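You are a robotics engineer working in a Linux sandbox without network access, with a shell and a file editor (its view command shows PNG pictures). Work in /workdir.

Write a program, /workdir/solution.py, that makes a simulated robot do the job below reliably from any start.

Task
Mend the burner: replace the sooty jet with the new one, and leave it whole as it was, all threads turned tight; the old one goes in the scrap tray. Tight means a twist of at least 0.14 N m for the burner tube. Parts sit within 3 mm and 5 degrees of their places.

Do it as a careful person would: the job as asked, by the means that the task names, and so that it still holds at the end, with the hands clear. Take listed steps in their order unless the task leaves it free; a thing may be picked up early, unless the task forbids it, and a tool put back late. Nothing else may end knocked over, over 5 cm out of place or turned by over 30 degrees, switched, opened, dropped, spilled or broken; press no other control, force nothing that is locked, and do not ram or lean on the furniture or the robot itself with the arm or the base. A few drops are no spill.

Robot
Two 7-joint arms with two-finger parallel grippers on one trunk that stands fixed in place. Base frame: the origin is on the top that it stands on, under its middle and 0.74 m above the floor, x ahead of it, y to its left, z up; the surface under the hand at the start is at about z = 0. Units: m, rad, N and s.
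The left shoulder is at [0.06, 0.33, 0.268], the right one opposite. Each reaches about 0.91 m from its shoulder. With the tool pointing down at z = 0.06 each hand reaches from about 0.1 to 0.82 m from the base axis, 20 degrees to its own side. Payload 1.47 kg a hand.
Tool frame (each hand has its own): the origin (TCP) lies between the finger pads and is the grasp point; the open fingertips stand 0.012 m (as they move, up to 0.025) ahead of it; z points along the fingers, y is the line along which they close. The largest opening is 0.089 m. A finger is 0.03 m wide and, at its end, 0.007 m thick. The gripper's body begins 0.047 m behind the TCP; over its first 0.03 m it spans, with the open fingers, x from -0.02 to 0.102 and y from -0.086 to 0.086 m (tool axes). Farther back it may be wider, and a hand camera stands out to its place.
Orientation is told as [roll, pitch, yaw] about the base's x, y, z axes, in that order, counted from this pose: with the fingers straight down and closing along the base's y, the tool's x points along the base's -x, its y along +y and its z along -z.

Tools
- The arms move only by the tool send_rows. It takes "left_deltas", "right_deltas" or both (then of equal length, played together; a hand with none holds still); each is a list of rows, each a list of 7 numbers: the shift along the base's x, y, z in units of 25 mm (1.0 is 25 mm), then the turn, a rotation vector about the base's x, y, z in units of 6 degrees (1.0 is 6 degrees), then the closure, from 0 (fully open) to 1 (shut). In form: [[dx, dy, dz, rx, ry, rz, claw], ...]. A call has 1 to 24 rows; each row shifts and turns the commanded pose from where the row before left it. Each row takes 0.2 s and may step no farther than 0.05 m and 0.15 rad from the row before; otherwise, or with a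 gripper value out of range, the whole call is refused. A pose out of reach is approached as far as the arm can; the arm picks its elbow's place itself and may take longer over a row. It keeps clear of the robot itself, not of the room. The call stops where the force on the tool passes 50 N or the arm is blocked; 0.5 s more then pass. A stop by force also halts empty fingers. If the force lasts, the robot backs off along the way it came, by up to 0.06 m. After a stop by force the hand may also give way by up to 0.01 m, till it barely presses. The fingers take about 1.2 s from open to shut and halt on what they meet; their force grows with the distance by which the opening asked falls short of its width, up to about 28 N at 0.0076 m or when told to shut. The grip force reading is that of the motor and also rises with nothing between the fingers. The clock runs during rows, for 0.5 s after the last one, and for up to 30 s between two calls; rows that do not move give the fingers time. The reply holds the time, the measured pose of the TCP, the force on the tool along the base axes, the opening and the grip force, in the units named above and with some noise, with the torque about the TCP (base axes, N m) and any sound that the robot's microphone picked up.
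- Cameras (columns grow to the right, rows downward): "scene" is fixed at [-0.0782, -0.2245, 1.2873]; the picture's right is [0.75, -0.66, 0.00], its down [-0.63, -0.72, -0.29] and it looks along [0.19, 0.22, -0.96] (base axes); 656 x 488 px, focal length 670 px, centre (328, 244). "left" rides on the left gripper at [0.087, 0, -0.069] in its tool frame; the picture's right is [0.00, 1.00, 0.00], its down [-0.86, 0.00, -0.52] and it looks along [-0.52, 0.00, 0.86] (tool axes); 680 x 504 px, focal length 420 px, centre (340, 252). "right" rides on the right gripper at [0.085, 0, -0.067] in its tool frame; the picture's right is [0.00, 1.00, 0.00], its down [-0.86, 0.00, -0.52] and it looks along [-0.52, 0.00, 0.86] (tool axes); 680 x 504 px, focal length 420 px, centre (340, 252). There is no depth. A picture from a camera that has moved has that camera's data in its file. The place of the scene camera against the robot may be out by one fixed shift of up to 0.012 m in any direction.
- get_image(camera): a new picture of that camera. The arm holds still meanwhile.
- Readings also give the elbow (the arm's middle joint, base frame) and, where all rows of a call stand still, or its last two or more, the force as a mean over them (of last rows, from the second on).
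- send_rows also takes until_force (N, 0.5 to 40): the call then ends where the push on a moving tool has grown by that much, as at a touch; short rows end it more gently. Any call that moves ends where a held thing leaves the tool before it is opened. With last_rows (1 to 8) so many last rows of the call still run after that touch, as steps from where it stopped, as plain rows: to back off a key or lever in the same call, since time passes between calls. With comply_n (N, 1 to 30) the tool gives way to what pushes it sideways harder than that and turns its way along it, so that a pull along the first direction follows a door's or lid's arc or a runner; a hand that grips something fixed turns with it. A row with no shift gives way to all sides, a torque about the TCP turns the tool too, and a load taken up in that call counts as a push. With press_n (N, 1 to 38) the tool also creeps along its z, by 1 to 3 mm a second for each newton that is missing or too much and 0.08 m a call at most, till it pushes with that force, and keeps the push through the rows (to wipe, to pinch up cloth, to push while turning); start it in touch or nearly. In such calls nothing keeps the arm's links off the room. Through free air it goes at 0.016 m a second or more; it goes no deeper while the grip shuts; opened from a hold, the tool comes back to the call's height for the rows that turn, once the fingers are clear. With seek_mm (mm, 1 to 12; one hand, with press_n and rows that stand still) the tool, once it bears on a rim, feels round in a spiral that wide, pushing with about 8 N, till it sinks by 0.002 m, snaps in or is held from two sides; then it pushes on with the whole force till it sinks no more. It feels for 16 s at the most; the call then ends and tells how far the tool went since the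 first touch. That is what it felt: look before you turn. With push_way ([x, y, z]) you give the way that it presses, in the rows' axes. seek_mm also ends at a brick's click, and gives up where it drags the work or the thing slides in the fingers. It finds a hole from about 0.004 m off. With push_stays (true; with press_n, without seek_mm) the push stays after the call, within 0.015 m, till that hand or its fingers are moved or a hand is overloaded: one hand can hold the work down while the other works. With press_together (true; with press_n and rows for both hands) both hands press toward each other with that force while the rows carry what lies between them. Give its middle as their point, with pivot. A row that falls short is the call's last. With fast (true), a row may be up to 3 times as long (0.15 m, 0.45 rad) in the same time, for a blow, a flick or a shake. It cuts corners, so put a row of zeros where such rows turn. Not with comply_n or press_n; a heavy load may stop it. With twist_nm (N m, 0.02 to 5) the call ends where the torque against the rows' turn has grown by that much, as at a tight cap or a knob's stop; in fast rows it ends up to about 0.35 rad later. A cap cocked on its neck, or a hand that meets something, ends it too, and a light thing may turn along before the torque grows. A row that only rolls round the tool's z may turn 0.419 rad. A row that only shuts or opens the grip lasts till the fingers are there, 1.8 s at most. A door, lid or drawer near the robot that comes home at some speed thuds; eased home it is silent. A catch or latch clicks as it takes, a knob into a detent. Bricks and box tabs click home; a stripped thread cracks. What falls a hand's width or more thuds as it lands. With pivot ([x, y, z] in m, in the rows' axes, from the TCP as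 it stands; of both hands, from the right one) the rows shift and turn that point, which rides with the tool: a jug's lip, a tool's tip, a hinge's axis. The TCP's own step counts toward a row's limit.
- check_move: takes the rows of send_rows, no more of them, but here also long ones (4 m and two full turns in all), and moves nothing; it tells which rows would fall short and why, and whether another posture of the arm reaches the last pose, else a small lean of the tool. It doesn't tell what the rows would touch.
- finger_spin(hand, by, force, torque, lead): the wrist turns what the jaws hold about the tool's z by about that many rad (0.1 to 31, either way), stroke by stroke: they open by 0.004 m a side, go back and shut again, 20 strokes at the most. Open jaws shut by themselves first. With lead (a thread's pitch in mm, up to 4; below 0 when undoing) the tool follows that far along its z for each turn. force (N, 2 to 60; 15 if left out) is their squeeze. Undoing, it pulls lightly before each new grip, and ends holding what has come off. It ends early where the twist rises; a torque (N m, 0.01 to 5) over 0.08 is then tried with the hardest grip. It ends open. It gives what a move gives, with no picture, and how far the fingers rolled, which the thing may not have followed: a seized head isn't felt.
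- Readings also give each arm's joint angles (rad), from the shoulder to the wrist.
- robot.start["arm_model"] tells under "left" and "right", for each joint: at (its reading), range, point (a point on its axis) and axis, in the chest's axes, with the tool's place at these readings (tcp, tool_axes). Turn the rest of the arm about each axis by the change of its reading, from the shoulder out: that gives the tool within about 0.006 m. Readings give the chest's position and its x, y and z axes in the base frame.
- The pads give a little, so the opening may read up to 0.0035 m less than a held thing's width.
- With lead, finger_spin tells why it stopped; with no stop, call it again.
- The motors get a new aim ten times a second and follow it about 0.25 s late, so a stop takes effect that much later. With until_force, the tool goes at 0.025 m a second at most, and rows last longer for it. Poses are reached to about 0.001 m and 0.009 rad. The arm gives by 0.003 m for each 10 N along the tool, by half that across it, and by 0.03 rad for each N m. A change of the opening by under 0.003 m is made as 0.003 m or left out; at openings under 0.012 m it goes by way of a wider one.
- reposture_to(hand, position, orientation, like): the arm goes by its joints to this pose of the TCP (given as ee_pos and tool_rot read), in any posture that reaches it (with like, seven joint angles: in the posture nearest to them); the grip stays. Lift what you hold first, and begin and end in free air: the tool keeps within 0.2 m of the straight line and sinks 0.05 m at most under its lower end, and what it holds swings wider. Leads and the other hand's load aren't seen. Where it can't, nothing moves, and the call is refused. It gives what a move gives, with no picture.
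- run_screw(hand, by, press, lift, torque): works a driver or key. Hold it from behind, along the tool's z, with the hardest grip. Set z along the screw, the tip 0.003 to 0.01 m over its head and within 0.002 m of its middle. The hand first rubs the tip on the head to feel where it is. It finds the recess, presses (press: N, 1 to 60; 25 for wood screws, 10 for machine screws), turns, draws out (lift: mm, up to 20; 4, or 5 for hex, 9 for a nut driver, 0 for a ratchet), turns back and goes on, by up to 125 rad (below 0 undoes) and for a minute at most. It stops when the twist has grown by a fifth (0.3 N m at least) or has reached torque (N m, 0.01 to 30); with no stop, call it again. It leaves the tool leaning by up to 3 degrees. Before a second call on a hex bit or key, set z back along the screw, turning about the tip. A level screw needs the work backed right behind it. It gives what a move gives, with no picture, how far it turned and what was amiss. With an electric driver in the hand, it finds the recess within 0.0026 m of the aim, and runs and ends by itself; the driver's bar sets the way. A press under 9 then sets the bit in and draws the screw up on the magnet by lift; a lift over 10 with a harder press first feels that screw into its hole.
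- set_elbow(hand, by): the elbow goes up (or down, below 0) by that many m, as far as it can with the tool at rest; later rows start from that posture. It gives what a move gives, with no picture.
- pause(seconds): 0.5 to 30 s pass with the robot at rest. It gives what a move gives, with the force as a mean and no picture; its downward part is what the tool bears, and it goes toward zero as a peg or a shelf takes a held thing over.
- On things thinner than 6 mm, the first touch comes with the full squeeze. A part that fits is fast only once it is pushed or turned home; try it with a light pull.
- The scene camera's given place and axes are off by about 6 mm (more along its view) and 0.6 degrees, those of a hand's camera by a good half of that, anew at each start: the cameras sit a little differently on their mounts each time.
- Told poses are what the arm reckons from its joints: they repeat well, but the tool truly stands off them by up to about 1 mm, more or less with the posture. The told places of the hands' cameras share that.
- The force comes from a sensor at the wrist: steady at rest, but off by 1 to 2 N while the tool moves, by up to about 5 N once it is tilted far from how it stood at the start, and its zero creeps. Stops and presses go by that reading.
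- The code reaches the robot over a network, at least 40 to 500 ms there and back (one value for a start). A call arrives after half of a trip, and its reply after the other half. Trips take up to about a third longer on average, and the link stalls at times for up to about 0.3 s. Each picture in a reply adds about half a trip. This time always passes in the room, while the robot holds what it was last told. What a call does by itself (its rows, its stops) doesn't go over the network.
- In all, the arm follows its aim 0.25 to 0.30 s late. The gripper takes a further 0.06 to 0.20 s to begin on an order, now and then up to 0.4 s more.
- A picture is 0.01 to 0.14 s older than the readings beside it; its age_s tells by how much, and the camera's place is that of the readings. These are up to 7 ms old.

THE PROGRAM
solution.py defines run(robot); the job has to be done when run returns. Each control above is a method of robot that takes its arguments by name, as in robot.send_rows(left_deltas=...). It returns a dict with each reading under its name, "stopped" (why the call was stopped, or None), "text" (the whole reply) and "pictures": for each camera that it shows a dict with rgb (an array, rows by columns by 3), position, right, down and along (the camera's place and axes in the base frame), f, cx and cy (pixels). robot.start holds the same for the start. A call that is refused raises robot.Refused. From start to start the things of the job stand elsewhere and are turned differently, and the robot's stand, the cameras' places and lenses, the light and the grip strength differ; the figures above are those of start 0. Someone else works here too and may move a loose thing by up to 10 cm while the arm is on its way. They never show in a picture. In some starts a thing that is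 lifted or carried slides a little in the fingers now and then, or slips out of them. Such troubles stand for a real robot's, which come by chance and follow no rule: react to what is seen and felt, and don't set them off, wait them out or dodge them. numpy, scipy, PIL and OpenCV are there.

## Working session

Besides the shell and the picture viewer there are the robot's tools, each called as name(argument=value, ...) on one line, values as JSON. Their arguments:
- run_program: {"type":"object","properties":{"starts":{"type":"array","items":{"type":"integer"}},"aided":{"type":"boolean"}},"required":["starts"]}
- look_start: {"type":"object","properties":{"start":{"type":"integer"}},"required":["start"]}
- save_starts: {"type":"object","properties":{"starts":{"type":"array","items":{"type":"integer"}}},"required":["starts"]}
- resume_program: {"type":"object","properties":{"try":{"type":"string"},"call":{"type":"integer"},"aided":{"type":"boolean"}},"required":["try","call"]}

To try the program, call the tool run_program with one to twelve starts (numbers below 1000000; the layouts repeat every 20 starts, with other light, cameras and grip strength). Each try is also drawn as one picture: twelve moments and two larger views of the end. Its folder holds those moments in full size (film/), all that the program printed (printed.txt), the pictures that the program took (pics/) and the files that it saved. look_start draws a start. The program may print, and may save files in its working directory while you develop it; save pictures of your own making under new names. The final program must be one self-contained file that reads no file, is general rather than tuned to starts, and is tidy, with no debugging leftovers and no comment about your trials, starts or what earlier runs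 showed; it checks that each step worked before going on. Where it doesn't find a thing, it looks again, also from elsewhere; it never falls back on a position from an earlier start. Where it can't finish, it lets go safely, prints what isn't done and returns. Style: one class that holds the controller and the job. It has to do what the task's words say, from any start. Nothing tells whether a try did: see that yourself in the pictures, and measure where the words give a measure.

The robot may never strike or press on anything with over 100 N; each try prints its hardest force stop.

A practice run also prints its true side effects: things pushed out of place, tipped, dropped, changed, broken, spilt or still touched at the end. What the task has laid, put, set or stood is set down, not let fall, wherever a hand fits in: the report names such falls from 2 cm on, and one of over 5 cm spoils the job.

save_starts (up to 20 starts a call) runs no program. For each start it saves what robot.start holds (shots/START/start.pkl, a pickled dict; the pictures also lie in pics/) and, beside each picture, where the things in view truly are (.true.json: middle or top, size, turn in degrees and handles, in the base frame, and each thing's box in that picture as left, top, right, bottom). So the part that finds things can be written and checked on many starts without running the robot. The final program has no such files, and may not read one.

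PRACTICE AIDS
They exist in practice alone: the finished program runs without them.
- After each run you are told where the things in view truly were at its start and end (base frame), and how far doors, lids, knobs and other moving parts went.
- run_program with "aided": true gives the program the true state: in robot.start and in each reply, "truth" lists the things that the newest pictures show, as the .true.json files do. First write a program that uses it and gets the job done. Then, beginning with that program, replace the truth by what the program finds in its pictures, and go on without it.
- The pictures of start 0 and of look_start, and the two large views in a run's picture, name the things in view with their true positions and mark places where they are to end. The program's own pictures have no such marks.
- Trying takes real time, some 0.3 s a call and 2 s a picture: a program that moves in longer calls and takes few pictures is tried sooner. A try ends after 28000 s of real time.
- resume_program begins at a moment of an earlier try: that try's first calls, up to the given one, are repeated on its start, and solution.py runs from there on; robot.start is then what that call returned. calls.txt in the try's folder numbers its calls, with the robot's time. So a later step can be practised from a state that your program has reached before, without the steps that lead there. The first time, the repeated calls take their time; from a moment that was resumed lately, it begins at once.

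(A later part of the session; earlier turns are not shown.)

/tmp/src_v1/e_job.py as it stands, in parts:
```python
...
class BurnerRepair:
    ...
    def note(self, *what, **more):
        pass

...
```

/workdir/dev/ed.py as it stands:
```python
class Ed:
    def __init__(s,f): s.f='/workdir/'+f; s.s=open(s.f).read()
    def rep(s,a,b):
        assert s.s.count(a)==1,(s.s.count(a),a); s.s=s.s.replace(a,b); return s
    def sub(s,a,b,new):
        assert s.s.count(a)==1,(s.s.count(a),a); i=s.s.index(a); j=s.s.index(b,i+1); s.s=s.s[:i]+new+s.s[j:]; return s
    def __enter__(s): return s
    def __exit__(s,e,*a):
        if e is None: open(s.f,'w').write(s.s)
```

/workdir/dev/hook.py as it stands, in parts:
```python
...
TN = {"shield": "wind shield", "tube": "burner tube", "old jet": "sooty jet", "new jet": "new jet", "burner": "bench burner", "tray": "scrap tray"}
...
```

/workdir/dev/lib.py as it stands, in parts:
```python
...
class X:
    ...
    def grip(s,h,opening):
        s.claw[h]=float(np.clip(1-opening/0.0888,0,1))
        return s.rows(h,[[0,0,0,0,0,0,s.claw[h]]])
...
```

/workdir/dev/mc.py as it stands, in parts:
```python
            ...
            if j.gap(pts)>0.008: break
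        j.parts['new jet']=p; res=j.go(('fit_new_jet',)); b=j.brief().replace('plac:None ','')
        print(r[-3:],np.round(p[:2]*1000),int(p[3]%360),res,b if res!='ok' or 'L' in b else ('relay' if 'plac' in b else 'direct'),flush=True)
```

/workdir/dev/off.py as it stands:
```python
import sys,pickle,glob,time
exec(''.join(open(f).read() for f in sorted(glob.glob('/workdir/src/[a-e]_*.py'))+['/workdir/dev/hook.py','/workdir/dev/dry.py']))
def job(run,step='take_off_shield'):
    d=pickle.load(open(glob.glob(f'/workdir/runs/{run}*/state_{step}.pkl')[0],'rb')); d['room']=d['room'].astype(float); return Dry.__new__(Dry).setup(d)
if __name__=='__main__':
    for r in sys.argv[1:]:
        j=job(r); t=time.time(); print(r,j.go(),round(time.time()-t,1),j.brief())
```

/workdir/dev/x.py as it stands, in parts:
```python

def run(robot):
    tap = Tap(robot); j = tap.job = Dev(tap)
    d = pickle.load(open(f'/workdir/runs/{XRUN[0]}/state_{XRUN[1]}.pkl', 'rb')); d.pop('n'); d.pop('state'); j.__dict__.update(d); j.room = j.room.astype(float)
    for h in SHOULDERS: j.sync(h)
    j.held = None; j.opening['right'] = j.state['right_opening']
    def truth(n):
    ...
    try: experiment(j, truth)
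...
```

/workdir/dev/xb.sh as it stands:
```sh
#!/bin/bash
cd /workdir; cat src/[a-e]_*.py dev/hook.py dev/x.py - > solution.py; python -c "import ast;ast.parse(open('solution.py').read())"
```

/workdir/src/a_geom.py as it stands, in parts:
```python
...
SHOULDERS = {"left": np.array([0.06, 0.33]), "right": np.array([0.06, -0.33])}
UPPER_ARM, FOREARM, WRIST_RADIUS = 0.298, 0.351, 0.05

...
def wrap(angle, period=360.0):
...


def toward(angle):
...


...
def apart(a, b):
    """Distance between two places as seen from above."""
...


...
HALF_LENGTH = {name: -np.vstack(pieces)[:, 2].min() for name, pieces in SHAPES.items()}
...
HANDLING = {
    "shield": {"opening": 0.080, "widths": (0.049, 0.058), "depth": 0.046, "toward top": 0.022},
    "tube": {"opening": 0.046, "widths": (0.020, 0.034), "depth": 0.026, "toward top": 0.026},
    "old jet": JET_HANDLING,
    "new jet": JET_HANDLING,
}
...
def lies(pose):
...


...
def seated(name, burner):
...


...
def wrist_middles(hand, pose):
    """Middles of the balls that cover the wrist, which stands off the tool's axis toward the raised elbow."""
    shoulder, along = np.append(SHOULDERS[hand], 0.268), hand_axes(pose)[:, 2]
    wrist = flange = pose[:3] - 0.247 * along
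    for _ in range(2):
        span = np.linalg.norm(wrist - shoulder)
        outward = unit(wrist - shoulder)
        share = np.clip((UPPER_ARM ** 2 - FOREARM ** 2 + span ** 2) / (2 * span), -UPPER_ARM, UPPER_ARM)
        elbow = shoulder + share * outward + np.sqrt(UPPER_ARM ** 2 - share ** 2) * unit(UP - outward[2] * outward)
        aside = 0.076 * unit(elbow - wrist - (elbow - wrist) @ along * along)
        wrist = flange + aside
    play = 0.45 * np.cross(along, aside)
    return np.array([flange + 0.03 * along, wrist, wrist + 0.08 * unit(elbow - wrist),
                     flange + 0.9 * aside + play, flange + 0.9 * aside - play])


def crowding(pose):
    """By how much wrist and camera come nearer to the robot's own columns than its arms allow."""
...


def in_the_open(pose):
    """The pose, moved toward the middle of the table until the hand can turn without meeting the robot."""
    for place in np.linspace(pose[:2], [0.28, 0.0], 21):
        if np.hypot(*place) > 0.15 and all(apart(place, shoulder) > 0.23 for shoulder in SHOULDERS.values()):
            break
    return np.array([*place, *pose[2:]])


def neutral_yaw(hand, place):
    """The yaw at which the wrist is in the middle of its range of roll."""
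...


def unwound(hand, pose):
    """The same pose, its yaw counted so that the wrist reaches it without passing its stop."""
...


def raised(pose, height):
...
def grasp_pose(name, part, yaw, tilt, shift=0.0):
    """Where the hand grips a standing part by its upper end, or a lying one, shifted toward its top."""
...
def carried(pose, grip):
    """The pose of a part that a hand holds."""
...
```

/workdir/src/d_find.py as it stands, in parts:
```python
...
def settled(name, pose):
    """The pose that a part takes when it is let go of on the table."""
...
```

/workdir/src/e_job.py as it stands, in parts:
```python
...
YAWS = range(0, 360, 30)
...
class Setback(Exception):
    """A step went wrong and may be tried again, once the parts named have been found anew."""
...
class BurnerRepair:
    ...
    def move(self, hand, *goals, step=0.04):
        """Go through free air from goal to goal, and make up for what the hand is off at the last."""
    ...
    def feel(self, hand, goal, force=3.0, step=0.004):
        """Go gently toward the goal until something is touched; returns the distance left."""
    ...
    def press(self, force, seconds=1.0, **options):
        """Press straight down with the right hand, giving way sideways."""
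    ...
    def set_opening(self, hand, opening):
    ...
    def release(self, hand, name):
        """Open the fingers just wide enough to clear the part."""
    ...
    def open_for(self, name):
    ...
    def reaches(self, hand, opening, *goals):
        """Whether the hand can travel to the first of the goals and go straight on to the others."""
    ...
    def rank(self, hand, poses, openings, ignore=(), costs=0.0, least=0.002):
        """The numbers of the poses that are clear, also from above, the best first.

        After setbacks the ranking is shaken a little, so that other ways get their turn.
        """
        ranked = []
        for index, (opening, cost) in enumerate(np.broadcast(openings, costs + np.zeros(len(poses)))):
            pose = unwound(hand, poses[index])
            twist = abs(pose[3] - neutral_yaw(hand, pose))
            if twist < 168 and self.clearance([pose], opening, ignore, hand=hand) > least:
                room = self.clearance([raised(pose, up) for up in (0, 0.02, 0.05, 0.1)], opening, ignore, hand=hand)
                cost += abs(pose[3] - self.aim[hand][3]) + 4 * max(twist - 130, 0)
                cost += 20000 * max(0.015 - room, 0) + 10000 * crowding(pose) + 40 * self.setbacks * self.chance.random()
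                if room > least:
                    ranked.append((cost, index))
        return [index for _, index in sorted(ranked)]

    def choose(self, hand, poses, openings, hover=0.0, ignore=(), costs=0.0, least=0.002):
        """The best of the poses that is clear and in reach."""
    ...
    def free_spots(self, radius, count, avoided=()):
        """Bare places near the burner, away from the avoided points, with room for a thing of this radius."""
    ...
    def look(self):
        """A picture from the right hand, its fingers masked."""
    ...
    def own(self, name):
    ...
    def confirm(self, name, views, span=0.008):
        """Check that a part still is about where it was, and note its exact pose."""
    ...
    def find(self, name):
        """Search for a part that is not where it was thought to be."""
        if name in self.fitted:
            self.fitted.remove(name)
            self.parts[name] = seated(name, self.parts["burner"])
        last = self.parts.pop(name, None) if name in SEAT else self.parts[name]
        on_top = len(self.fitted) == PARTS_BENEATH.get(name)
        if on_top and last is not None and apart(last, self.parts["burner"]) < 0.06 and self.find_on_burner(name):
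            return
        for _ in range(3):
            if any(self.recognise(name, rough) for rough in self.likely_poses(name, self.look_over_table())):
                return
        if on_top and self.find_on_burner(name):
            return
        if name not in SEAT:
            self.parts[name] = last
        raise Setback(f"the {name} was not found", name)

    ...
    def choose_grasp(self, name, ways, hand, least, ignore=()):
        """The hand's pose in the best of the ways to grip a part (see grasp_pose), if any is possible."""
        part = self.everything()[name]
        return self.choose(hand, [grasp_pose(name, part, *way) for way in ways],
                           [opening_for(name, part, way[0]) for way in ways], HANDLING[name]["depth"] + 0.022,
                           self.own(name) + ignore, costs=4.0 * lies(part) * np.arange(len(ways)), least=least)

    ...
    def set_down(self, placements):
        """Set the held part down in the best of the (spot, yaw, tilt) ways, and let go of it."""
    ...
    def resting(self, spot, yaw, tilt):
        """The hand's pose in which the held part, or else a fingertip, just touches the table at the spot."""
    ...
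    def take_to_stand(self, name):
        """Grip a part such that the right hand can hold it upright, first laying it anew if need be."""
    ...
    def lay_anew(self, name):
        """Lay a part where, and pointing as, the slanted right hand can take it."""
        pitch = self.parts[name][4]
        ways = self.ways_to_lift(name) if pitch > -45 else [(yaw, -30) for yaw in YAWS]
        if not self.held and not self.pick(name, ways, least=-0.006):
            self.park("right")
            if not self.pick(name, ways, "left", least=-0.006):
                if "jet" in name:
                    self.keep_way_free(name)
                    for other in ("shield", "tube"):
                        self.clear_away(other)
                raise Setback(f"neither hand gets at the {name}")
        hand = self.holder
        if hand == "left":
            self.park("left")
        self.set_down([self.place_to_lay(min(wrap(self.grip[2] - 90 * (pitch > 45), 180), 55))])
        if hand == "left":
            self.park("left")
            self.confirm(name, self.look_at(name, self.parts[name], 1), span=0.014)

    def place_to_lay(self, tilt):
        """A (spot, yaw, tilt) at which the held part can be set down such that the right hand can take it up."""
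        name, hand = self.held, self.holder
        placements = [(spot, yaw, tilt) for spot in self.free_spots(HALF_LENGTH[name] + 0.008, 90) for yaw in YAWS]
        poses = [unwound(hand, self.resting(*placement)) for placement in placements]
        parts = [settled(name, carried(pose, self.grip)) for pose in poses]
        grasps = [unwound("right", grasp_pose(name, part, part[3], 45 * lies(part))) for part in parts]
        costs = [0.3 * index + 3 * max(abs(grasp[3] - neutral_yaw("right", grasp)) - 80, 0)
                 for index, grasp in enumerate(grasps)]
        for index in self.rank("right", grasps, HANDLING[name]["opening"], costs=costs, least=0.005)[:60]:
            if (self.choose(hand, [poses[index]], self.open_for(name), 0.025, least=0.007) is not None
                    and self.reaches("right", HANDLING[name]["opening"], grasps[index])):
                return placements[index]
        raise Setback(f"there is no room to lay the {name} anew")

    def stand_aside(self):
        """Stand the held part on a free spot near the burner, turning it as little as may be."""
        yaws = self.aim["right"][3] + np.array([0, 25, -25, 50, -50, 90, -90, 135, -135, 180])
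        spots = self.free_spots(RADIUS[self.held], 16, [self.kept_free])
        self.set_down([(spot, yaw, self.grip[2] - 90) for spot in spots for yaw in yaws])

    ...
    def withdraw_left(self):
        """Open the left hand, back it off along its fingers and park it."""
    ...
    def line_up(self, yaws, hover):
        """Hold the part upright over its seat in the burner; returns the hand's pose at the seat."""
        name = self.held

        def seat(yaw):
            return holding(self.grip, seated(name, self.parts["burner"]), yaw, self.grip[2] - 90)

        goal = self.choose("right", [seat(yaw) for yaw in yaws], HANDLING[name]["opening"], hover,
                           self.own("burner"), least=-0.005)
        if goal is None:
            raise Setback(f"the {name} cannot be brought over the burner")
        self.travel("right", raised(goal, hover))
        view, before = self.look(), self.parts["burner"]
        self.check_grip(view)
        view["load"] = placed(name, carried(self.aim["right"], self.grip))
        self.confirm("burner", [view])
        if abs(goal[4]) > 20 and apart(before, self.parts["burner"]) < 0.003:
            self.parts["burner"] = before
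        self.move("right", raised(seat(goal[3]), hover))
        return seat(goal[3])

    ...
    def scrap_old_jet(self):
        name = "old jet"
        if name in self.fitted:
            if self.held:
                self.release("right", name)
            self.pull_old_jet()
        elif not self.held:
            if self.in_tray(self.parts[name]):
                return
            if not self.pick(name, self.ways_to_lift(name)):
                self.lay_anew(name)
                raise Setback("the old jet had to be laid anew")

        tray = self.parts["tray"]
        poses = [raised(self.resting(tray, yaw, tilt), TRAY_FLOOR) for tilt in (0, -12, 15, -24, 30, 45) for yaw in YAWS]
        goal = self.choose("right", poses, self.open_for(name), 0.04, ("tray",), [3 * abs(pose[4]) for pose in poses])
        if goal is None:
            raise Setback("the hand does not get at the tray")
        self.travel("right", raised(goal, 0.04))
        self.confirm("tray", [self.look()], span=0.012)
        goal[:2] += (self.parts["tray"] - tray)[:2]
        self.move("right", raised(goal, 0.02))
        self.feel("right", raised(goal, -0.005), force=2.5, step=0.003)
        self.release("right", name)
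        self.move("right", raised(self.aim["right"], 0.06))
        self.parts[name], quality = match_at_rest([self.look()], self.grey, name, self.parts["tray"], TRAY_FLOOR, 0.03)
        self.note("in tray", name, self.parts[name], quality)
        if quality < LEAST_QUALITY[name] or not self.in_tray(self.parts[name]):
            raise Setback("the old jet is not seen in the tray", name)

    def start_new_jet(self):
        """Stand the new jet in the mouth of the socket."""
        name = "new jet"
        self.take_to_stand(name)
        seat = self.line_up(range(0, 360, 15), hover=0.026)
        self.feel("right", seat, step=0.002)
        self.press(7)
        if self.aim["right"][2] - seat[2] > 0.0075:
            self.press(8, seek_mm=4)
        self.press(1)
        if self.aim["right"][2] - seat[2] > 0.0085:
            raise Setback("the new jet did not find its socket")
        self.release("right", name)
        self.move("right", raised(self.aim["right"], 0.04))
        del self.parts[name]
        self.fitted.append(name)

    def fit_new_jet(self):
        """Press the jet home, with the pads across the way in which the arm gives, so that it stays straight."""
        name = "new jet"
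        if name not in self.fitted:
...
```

```bash
cd /workdir/dev; python - <<'E'
from ed import Ed
with Ed('src/a_geom.py') as e:
    e.rep('''def in_the_open(pose):''','''def stretch(hand, pose):
    """By how much the wrist is farther from its shoulder than the arm goes with precision."""
    return max(np.linalg.norm(wrist_middles(hand, pose)[1] - [*SHOULDERS[hand], SHOULDER_HEIGHT]) - 0.58, 0)


def in_the_open(pose):''')
    e.rep("UPPER_ARM, FOREARM, WRIST_RADIUS = 0.298, 0.351, 0.05","SHOULDER_HEIGHT, UPPER_ARM, FOREARM, WRIST_RADIUS = 0.268, 0.298, 0.351, 0.05")
    e.rep("np.append(SHOULDERS[hand], 0.268)","np.append(SHOULDERS[hand], SHOULDER_HEIGHT)")
with Ed('src/e_job.py') as e:
    e.rep('''                cost += 20000 * max(0.015 - room, 0) + 10000 * crowding(pose) + 40 * self.setbacks * self.chance.random()
''','''                cost += 20000 * max(0.015 - room, 0) + 10000 * (crowding(pose) + stretch(hand, pose))
                cost += 40 * self.setbacks * self.chance.random()
''')
E
python off.py 040_start12{0,1,2,3,4,5,6,7,8} 040_start138 041_start1{29,30,31,32,33,34,35,36,37,39} | sed 's/plac:None //g; s/choo:None //g' | awk -F'|' '{print $1 "|" $6}'; awk '$2>=276 && $2<=282' ../runs/055_start161/calls.txt
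```

```text
040_start120 FAIL fit_new_jet: there is no room to lay the new jet anew 5.0 | choo(117,-129,135,45)24 plac:None
040_start121 ok 7.2 | choo(342,-50,-97,0)-5 plac(380,140,-86,0)7 set_(380,140,-86,0)7 choo(372,145,-87,45)15 line(347,25,-111,-45)18 fit_(335,46,-90,0)58 
040_start122 ok 9.7 | choo(245,174,25,15)13 plac(283,-25,6,0)18 set_(283,-25,6,0)18 choo(288,-35,98,45)22 line(251,78,-110,-45)16 fit_(235,95,-90,0)22 
040_start123 ok 6.3 | choo(329,-106,140,15)23 plac(310,260,-37,15)12 set_(310,260,-37,15)12 choo(302,255,-38,45)13 line(285,68,29,-45)16 fit_(285,45,90,0)42 
040_start124 ok 6.8 | choo(78,-50,-76,-15)5 plac(365,177,91,0)13 set_(365,177,91,0)13 choo(355,172,0,45)18 line(297,65,1,-45)27 fit_(285,45,90,0)69 
040_start125 ok 5.2 | choo(372,-150,-155,45)20 line(347,25,-111,-45)33 fit_(336,45,-90,0)64 
040_start126 ok 5.6 | choo(69,148,22,45)9 line(323,165,58,-45)26 fit_(335,144,90,0)13 
040_start127 ok 7.2 | choo(82,142,-23,15)23 plac(408,-30,139,15)9 set_(408,-30,139,15)9 choo(401,-30,-41,45)12 line(346,125,-118,-45)20 fit_(334,145,-90,0)38 
040_start128 ok 8.1 | choo(239,-142,-136,30)3 plac(389,141,-85,30)12 set_(389,141,-85,30)12 choo(382,145,-86,45)25 line(306,33,-86,-45)34 fit_(285,45,-90,0)55 
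040_start138 ok 6.9 | choo(369,12,15,15)-3 plac(320,250,-36,15)33 set_(320,250,-36,15)33 choo(312,245,-36,45)16 line(285,68,29,-45)20 fit_(285,45,90,0)42 
041_start129 ok 7.2 | choo(207,53,10,15)-3 plac(305,293,81,0)18 set_(305,293,81,0)18 choo(305,282,-8,45)25 line(255,133,-97,-45)16 fit_(234,144,-90,0)69 
041_start130 ok 3.9 | choo(378,-92,-80,45)7 line(346,75,-115,-45)40 fit_(334,95,-90,0)35 
041_start131 ok 2.9 | choo(184,112,-23,45)9 line(291,67,15,-45)12 fit_(285,44,90,0)22 
041_start132 ok 7.0 | choo(238,56,-10,15)19 plac(199,98,168,15)24 set_(199,98,168,15)24 choo(195,92,-12,45)29 line(323,115,61,-45)26 fit_(335,95,90,0)69 
041_start133 ok 5.6 | choo(283,-9,100,45)7 line(212,144,108,-45)5 fit_(236,144,90,0)37 
041_start134 ok 6.3 | choo(126,-7,-113,-15)3 plac(240,140,111,-15)15 set_(240,140,111,-15)15 choo(241,140,-69,45)21 line(323,116,61,-45)26 fit_(335,96,90,0)26 
041_start135 ok 6.3 | choo(299,230,-69,0)-2 plac(370,-10,74,0)14 set_(370,-10,74,0)14 choo(375,-18,75,45)13 line(346,125,-118,-45)34 fit_(335,145,-90,0)43 
041_start136 ok 7.2 | choo(219,-48,-89,30)16 plac(429,-19,-70,30)18 set_(429,-19,-70,30)18 choo(422,-15,-71,45)30 line(346,125,-118,-45)35 fit_(335,145,-90,0)43 
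041_start137 FAIL fit_new_jet: there is no room to lay the new jet anew 5.4 | choo(229,-162,7,-30)-5 plac:None
041_start139 ok 4.0 | choo(398,-100,-99,45)31 line(296,25,-116,-45)20 fit_(285,45,-90,0)42 
159 278.2 s send_rows
160 279.4 s send_rows
161 279.7 s get_image
162 281.1 s send_rows
```

```bash
cd /workdir/dev; python - <<'E'
from ed import Ed
with Ed('src/e_job.py') as e:
    e.rep("self.set_down([self.place_to_lay(min(wrap(self.grip[2] - 90 * (pitch > 45), 180), 55))])","self.set_down(self.places_to_lay(min(wrap(self.grip[2] - 90 * (pitch > 45), 180), 55)))")
    e.rep('''    def place_to_lay(self, tilt):
        """A (spot, yaw, tilt) at which the held part can be set down such that the right hand can take it up."""''','''    def places_to_lay(self, tilt):
        """A (spot, yaw, tilt) at which to lay the held part for the slanted right hand; failing that, any free ones."""''')
    e.rep('''                return placements[index]
        raise Setback(f"there is no room to lay the {name} anew")''','''                return [placements[index]]
        return placements''')
E
python off.py 040_start120 041_start137 | sed 's/plac:None //g; s/choo:None //g' | awk -F'|' '{print $1 "|" $6}'; cd ..; grep "## fit" runs/055_start16[15]/log.txt; cat > dev/ins.py <<'E'
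def experiment(j, truth):
    n='new jet'; j.take_to_stand(n); rng=np.random.default_rng(SEED); out=[]
    for k in range(N):
        seat=j.line_up(range(0,360,15),hover=0.026); off=toward(rng.uniform(0,360))*OFF; seat=seat+[*off,0,0]
        j.move('right',raised(seat,0.02)); j.feel('right',seat,step=0.002); h0=j.aim['right'][2]-seat[2]
        f=FORCES[k%len(FORCES)]; j.press(f); h1=j.aim['right'][2]-seat[2]; sk=''
        if h1>0.0075: j.press(8,seek_mm=4); sk='seek '+j.state['text'].split('\n')[-1][:90]; j.press(f)
        j.press(1); h2=j.aim['right'][2]-seat[2]; at=j.aim['right']; F=j.state['right_wrist_force']
        j.release('right',n); j.robot.get_image(camera='right'); t=j.robot.truth[TN[n]]
        out.append(f"f{f} off{off[:2]*1000} touch{h0*1000:.1f} {h1*1000:.1f} {h2*1000:.1f} F{F} z{t['centre'][2]} tilt{t['tilt']} {'THUD' if 'thud' in j.state['text'] else ''} {sk}")
        if 'thud' in j.state['text'] or t['centre'][2]<0.084: break
        j.set_opening('right',0.0); j.held=n; j.move('right',raised(j.aim['right'],0.026),step=0.004)
    j.robot.log=out
E
(echo "XRUN=('055_start161','fit_new_jet'); SEED=1; N=16; OFF=0.0015; FORCES=(10,7)"; cat dev/ins.py) | dev/xb.sh
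```

```text
040_start120 FAIL fit_new_jet: the new jet cannot be taken 26.3 | choo(117,-129,135,45)24 set_(377,-4,14,45)9 choo(377,-4,14,45)9 set_(377,-4,14,45)9 choo(377,-4,14,45)9 set_(377,-4,14,45)9 choo(377,-4,14,45)9 set_(377,-4,14,45)9
041_start137 ok 10.4 | choo(229,-162,7,-30)-5 set_(330,137,30,-30)12 choo(330,140,30,0)20 plac(320,-80,106,0)12 set_(320,-80,106,0)12 choo(328,-85,107,45)12 line(280,68,44,-45)16 fit_(286,45,90,0)44 
runs/055_start161/log.txt: 240.6 ## fit_new_jet call 135
runs/055_start165/log.txt: 191.6 ## fit_new_jet call 132
```

```bash
cd /workdir/dev; python - <<'E'
from ed import Ed
with Ed('src/e_job.py') as e:
    e.rep("self.set_down(self.places_to_lay(min(wrap(self.grip[2] - 90 * (pitch > 45), 180), 55)))","self.set_down([self.place_to_lay(min(wrap(self.grip[2] - 90 * (pitch > 45), 180), 55))])")
    e.sub('    def places_to_lay(','    def stand_aside(','''    def place_to_lay(self, tilt):
        """A (spot, yaw, tilt) at which to lay the held part for the slanted right hand, or else for the upright one."""
        name, hand = self.held, self.holder
        placements = [(spot, yaw, tilt) for spot in self.free_spots(HALF_LENGTH[name] + 0.008, 90) for yaw in YAWS]
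        poses = [unwound(hand, self.resting(*placement)) for placement in placements]
        parts = [settled(name, carried(pose, self.grip)) for pose in poses]
        for slant, least in ((45, 0.005), (0, 0.014)):
            grasps = [unwound("right", grasp_pose(name, part, part[3], slant * lies(part))) for part in parts]
            costs = [0.3 * index + 3 * max(abs(grasp[3] - neutral_yaw("right", grasp)) - 80, 0)
                     for index, grasp in enumerate(grasps)]
            for index in self.rank("right", grasps, HANDLING[name]["opening"], costs=costs, least=least)[:120]:
                if (self.choose(hand, [poses[index]], self.open_for(name), 0.025, least=0.007) is not None
                        and self.reaches("right", HANDLING[name]["opening"], grasps[index])):
                    return placements[index]
        raise Setback(f"there is no room to lay the {name} anew")

''')
    e.rep('''self.own(name) + ignore, costs=4.0 * lies(part) * np.arange(len(ways)), least=least)''',
          '''self.own(name) + ignore, [2 * index * lies(part) + 3 * abs(way[1]) for index, way in enumerate(ways)],
                           least)''')
E
python off.py 040_start120 041_start137 | sed 's/plac:None //g; s/choo:None //g' | awk -F'|' '{print $1 "|" $6}'; cd ..; (echo "XRUN=('055_start161','fit_new_jet'); SEED=1; N=16; OFF=0.0015; FORCES=(10,7)"; cat dev/ins.py) | dev/xb.sh
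```

```text
040_start120 ok 10.5 | choo(111,-132,-46,-15)3 plac(378,-119,-64,-15)14 set_(378,-119,-64,-15)14 choo(372,-115,-64,45)22 line(301,28,-101,-45)27 fit_(284,45,-90,0)52 
041_start137 ok 11.2 | choo(231,-161,98,-15)9 plac(323,-75,-164,0)7 set_(323,-75,-164,0)7 choo(328,-85,107,45)12 line(280,68,44,-45)16 fit_(286,45,90,0)44 
```

resume_program(try="055_start161", call=135, aided=true)

```text
start 161: the program ran to its end; ended at 318 s after 47 calls; force stops 0; side effects: none; picture: runs/058_start161/film.png
truly, at the start (base frame, m): wind shield middle [0.335, 0.045, 0.109], turned -90.0 degrees; new jet middle [0.343, -0.051, 0.006], turned -127.0 degrees; burner tube middle [0.335, 0.045, 0.104], turned -90.0 degrees; scrap tray top [0.265, 0.205, 0.004], turned -90.0 degrees; small gas can middle [0.315, -0.235, 0.07], turned -90.0 degrees; bench burner middle [0.335, 0.045, 0.038], turned -90.0 degrees; burner leaflet middle [0.574, 0.03, 0.133], turned -101.0 degrees; scrap tray middle [0.265, 0.205, 0.009], turned -90.0 degrees
truly, at the end (base frame, m): wind shield middle [0.221, 0.022, 0.051], turned -65.0 degrees; new jet middle [0.26, 0.135, 0.006], turned 5.0 degrees; burner tube middle [0.171, 0.08, 0.04], turned 124.0 degrees; sooty jet middle [0.241, 0.208, 0.01], turned 68.0 degrees; scrap tray top [0.265, 0.205, 0.004], turned -90.0 degrees; bench burner middle [0.333, 0.045, 0.038], turned -90.0 degrees; scrap tray middle [0.265, 0.205, 0.009], turned -90.0 degrees; burner leaflet middle [0.574, 0.03, 0.133], turned -101.0 degrees; small gas can middle [0.315, -0.235, 0.07], turned -90.0 degrees
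f10 off[-1.5 -0.1] touch10.6 6.0 6.2 F[-0.1, -0.1, 1.0] z0.086 tilt3  
f7 off[ 1.4 -0.5] touch11.4 11.3 9.5 F[-0.4, -0.3, 1.1] z0.006 tilt90  seek stopped in row 5 (right hand): it sank and bears again, or is held from two sides; the com
```

```bash
cd /workdir/dev; python - <<'E'
from ed import Ed
with Ed('src/e_job.py') as e:
    e.rep('''        if abs(goal[4]) > 20 and apart(before, self.parts["burner"]) < 0.003:
            self.parts["burner"] = before
''','''        ahead = (self.parts["burner"] - before)[:3] @ toward(goal[3])
        if abs(goal[4]) > 20 and abs(ahead) < 0.004:  # a camera that looks nearly level tells distance poorly
            self.parts["burner"][:3] -= ahead * toward(goal[3])
''')
    e.sub('    def start_new_jet(','''        self.release("right", name)
        self.move("right", raised(self.aim["right"], 0.04))''','''    def start_new_jet(self):
        """Stand the new jet in the mouth of the socket, so deep under the rim that it stays there."""
        name, rim = "new jet", 0.0106
        self.take_to_stand(name)
        for offset in (0, 0.0012, -0.0012, 0.0026, -0.0026):
            seat = self.line_up(range(0, 360, 15), hover=0.026)
            seat[:3] += offset * toward(seat[3])
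            self.move("right", raised(seat, 0.015))
            self.feel("right", seat, step=0.002)
            rim = max(rim, min(self.aim["right"][2] - seat[2], 0.012))
            self.note("touch", None, None, 1000 * (self.aim["right"][2] - seat[2]))
            self.press(10, 1.4)
            self.press(1)
            self.note("depth", None, None, 1000 * (self.aim["right"][2] - seat[2]))
            if self.aim["right"][2] - seat[2] < rim - 0.0036:
                break
            self.move("right", raised(self.aim["right"], 0.016), step=0.004)
        else:
            raise Setback("the new jet did not find its socket")
''')
    e.rep('''        self.fitted.remove(name)
        self.withdraw_left()
''','''        self.fitted.remove(name)
        self.withdraw_left()
        self.confirm("burner", [self.look()])
''')
E
cat > ins.py <<'E'
def experiment(j, truth):
    n='new jet'; j.take_to_stand(n); rng=np.random.default_rng(SEED); out=[]; L=j.robot.log
    for k in range(N):
        j.robot.get_image(camera='right'); off=toward(rng.uniform(0,360))*OFF; j.parts['burner'][:2]=(j.robot.truth[TN['burner']]['centre']+off)[:2]; a=len(L)
        try: j.start_new_jet(); r=''
        except Setback as e: r=str(e)
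        j.robot.get_image(camera='right'); t=j.robot.truth[TN[n]]; y=j.aim['right'][3]
        out.append(f"yaw{y:.0f} ahead{off@toward(y)*1000:.1f} "+' '.join(l.split('q=')[1].strip() for l in L[a:] if '# touch' in l or '# depth' in l)+f" z{t['centre'][2]} tilt{t['tilt']} {r} {'THUD' if any('thud' in l for l in L[a:]) else ''}")
        if t['centre'][2]<0.084 or 'thud' in out[-1].lower(): break
        if not r:
            j.move('right',raised(j.aim['right'],-0.04),step=0.01); j.set_opening('right',0.0); j.held=n; j.fitted.remove(n); j.parts[n]=seated(n,j.parts['burner']); j.move('right',raised(j.aim['right'],0.026),step=0.004)
    open('full.txt','w').write('\n'.join(L)); j.robot.log=out
E
cd ..; (echo "XRUN=('055_start161','fit_new_jet'); SEED=1; N=14; OFF=0.002"; cat dev/ins.py) | dev/xb.sh
```

```text
(no output)
```

resume_program(try="055_start161", call=135, aided=true)

```text
start 161: the program ran to its end; ended at 618 s after 279 calls; force stops 0; side effects: none; picture: runs/059_start161/film.png
truly, at the start (base frame, m): wind shield middle [0.335, 0.045, 0.109], turned -90.0 degrees; new jet middle [0.343, -0.051, 0.006], turned -127.0 degrees; burner tube middle [0.335, 0.045, 0.104], turned -90.0 degrees; scrap tray top [0.265, 0.205, 0.004], turned -90.0 degrees; small gas can middle [0.315, -0.235, 0.07], turned -90.0 degrees; bench burner middle [0.335, 0.045, 0.038], turned -90.0 degrees; burner leaflet middle [0.574, 0.03, 0.133], turned -101.0 degrees; scrap tray middle [0.265, 0.205, 0.009], turned -90.0 degrees
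truly, at the end (base frame, m): wind shield middle [0.221, 0.022, 0.051], turned -65.0 degrees; new jet middle [0.386, -0.167, 0.006], turned 140.0 degrees; burner tube middle [0.171, 0.08, 0.04], turned 124.0 degrees; sooty jet middle [0.241, 0.208, 0.01], turned 68.0 degrees; scrap tray top [0.265, 0.205, 0.004], turned -90.0 degrees; bench burner middle [0.33, 0.043, 0.038], turned -89.0 degrees; burner leaflet middle [0.574, 0.03, 0.133], turned -101.0 degrees; scrap tray middle [0.265, 0.205, 0.009], turned -90.0 degrees; small gas can middle [0.315, -0.235, 0.07], turned -90.0 degrees
yaw120 ahead0.9 8.73 5.93 z0.086 tilt2  
yaw120 ahead-1.5 11.15 6.45 z0.086 tilt4  
yaw120 ahead0.8 10.09 6.19 z0.086 tilt1  
yaw120 ahead-1.5 9.33 7.03 10.48 6.18 z0.086 tilt3  
yaw120 ahead2.0 10.22 6.22 z0.086 tilt2  
yaw120 ahead1.7 10.43 7.03 10.58 7.78 10.29 6.39 z0.086 tilt4  
yaw120 ahead-2.0 11.67 11.27 11.43 11.33 11.72 11.52 11.52 8.72 11.95 11.45 z0.107 tilt2 the new jet did not find its socket 
yaw120 ahead1.8 10.18 7.98 10.57 7.87 11.41 6.91 z0.087 tilt5  
yaw120 ahead0.4 8.82 7.42 10.07 6.77 z0.087 tilt5  
yaw120 ahead-0.7 11.14 7.54 z0.006 tilt90
```

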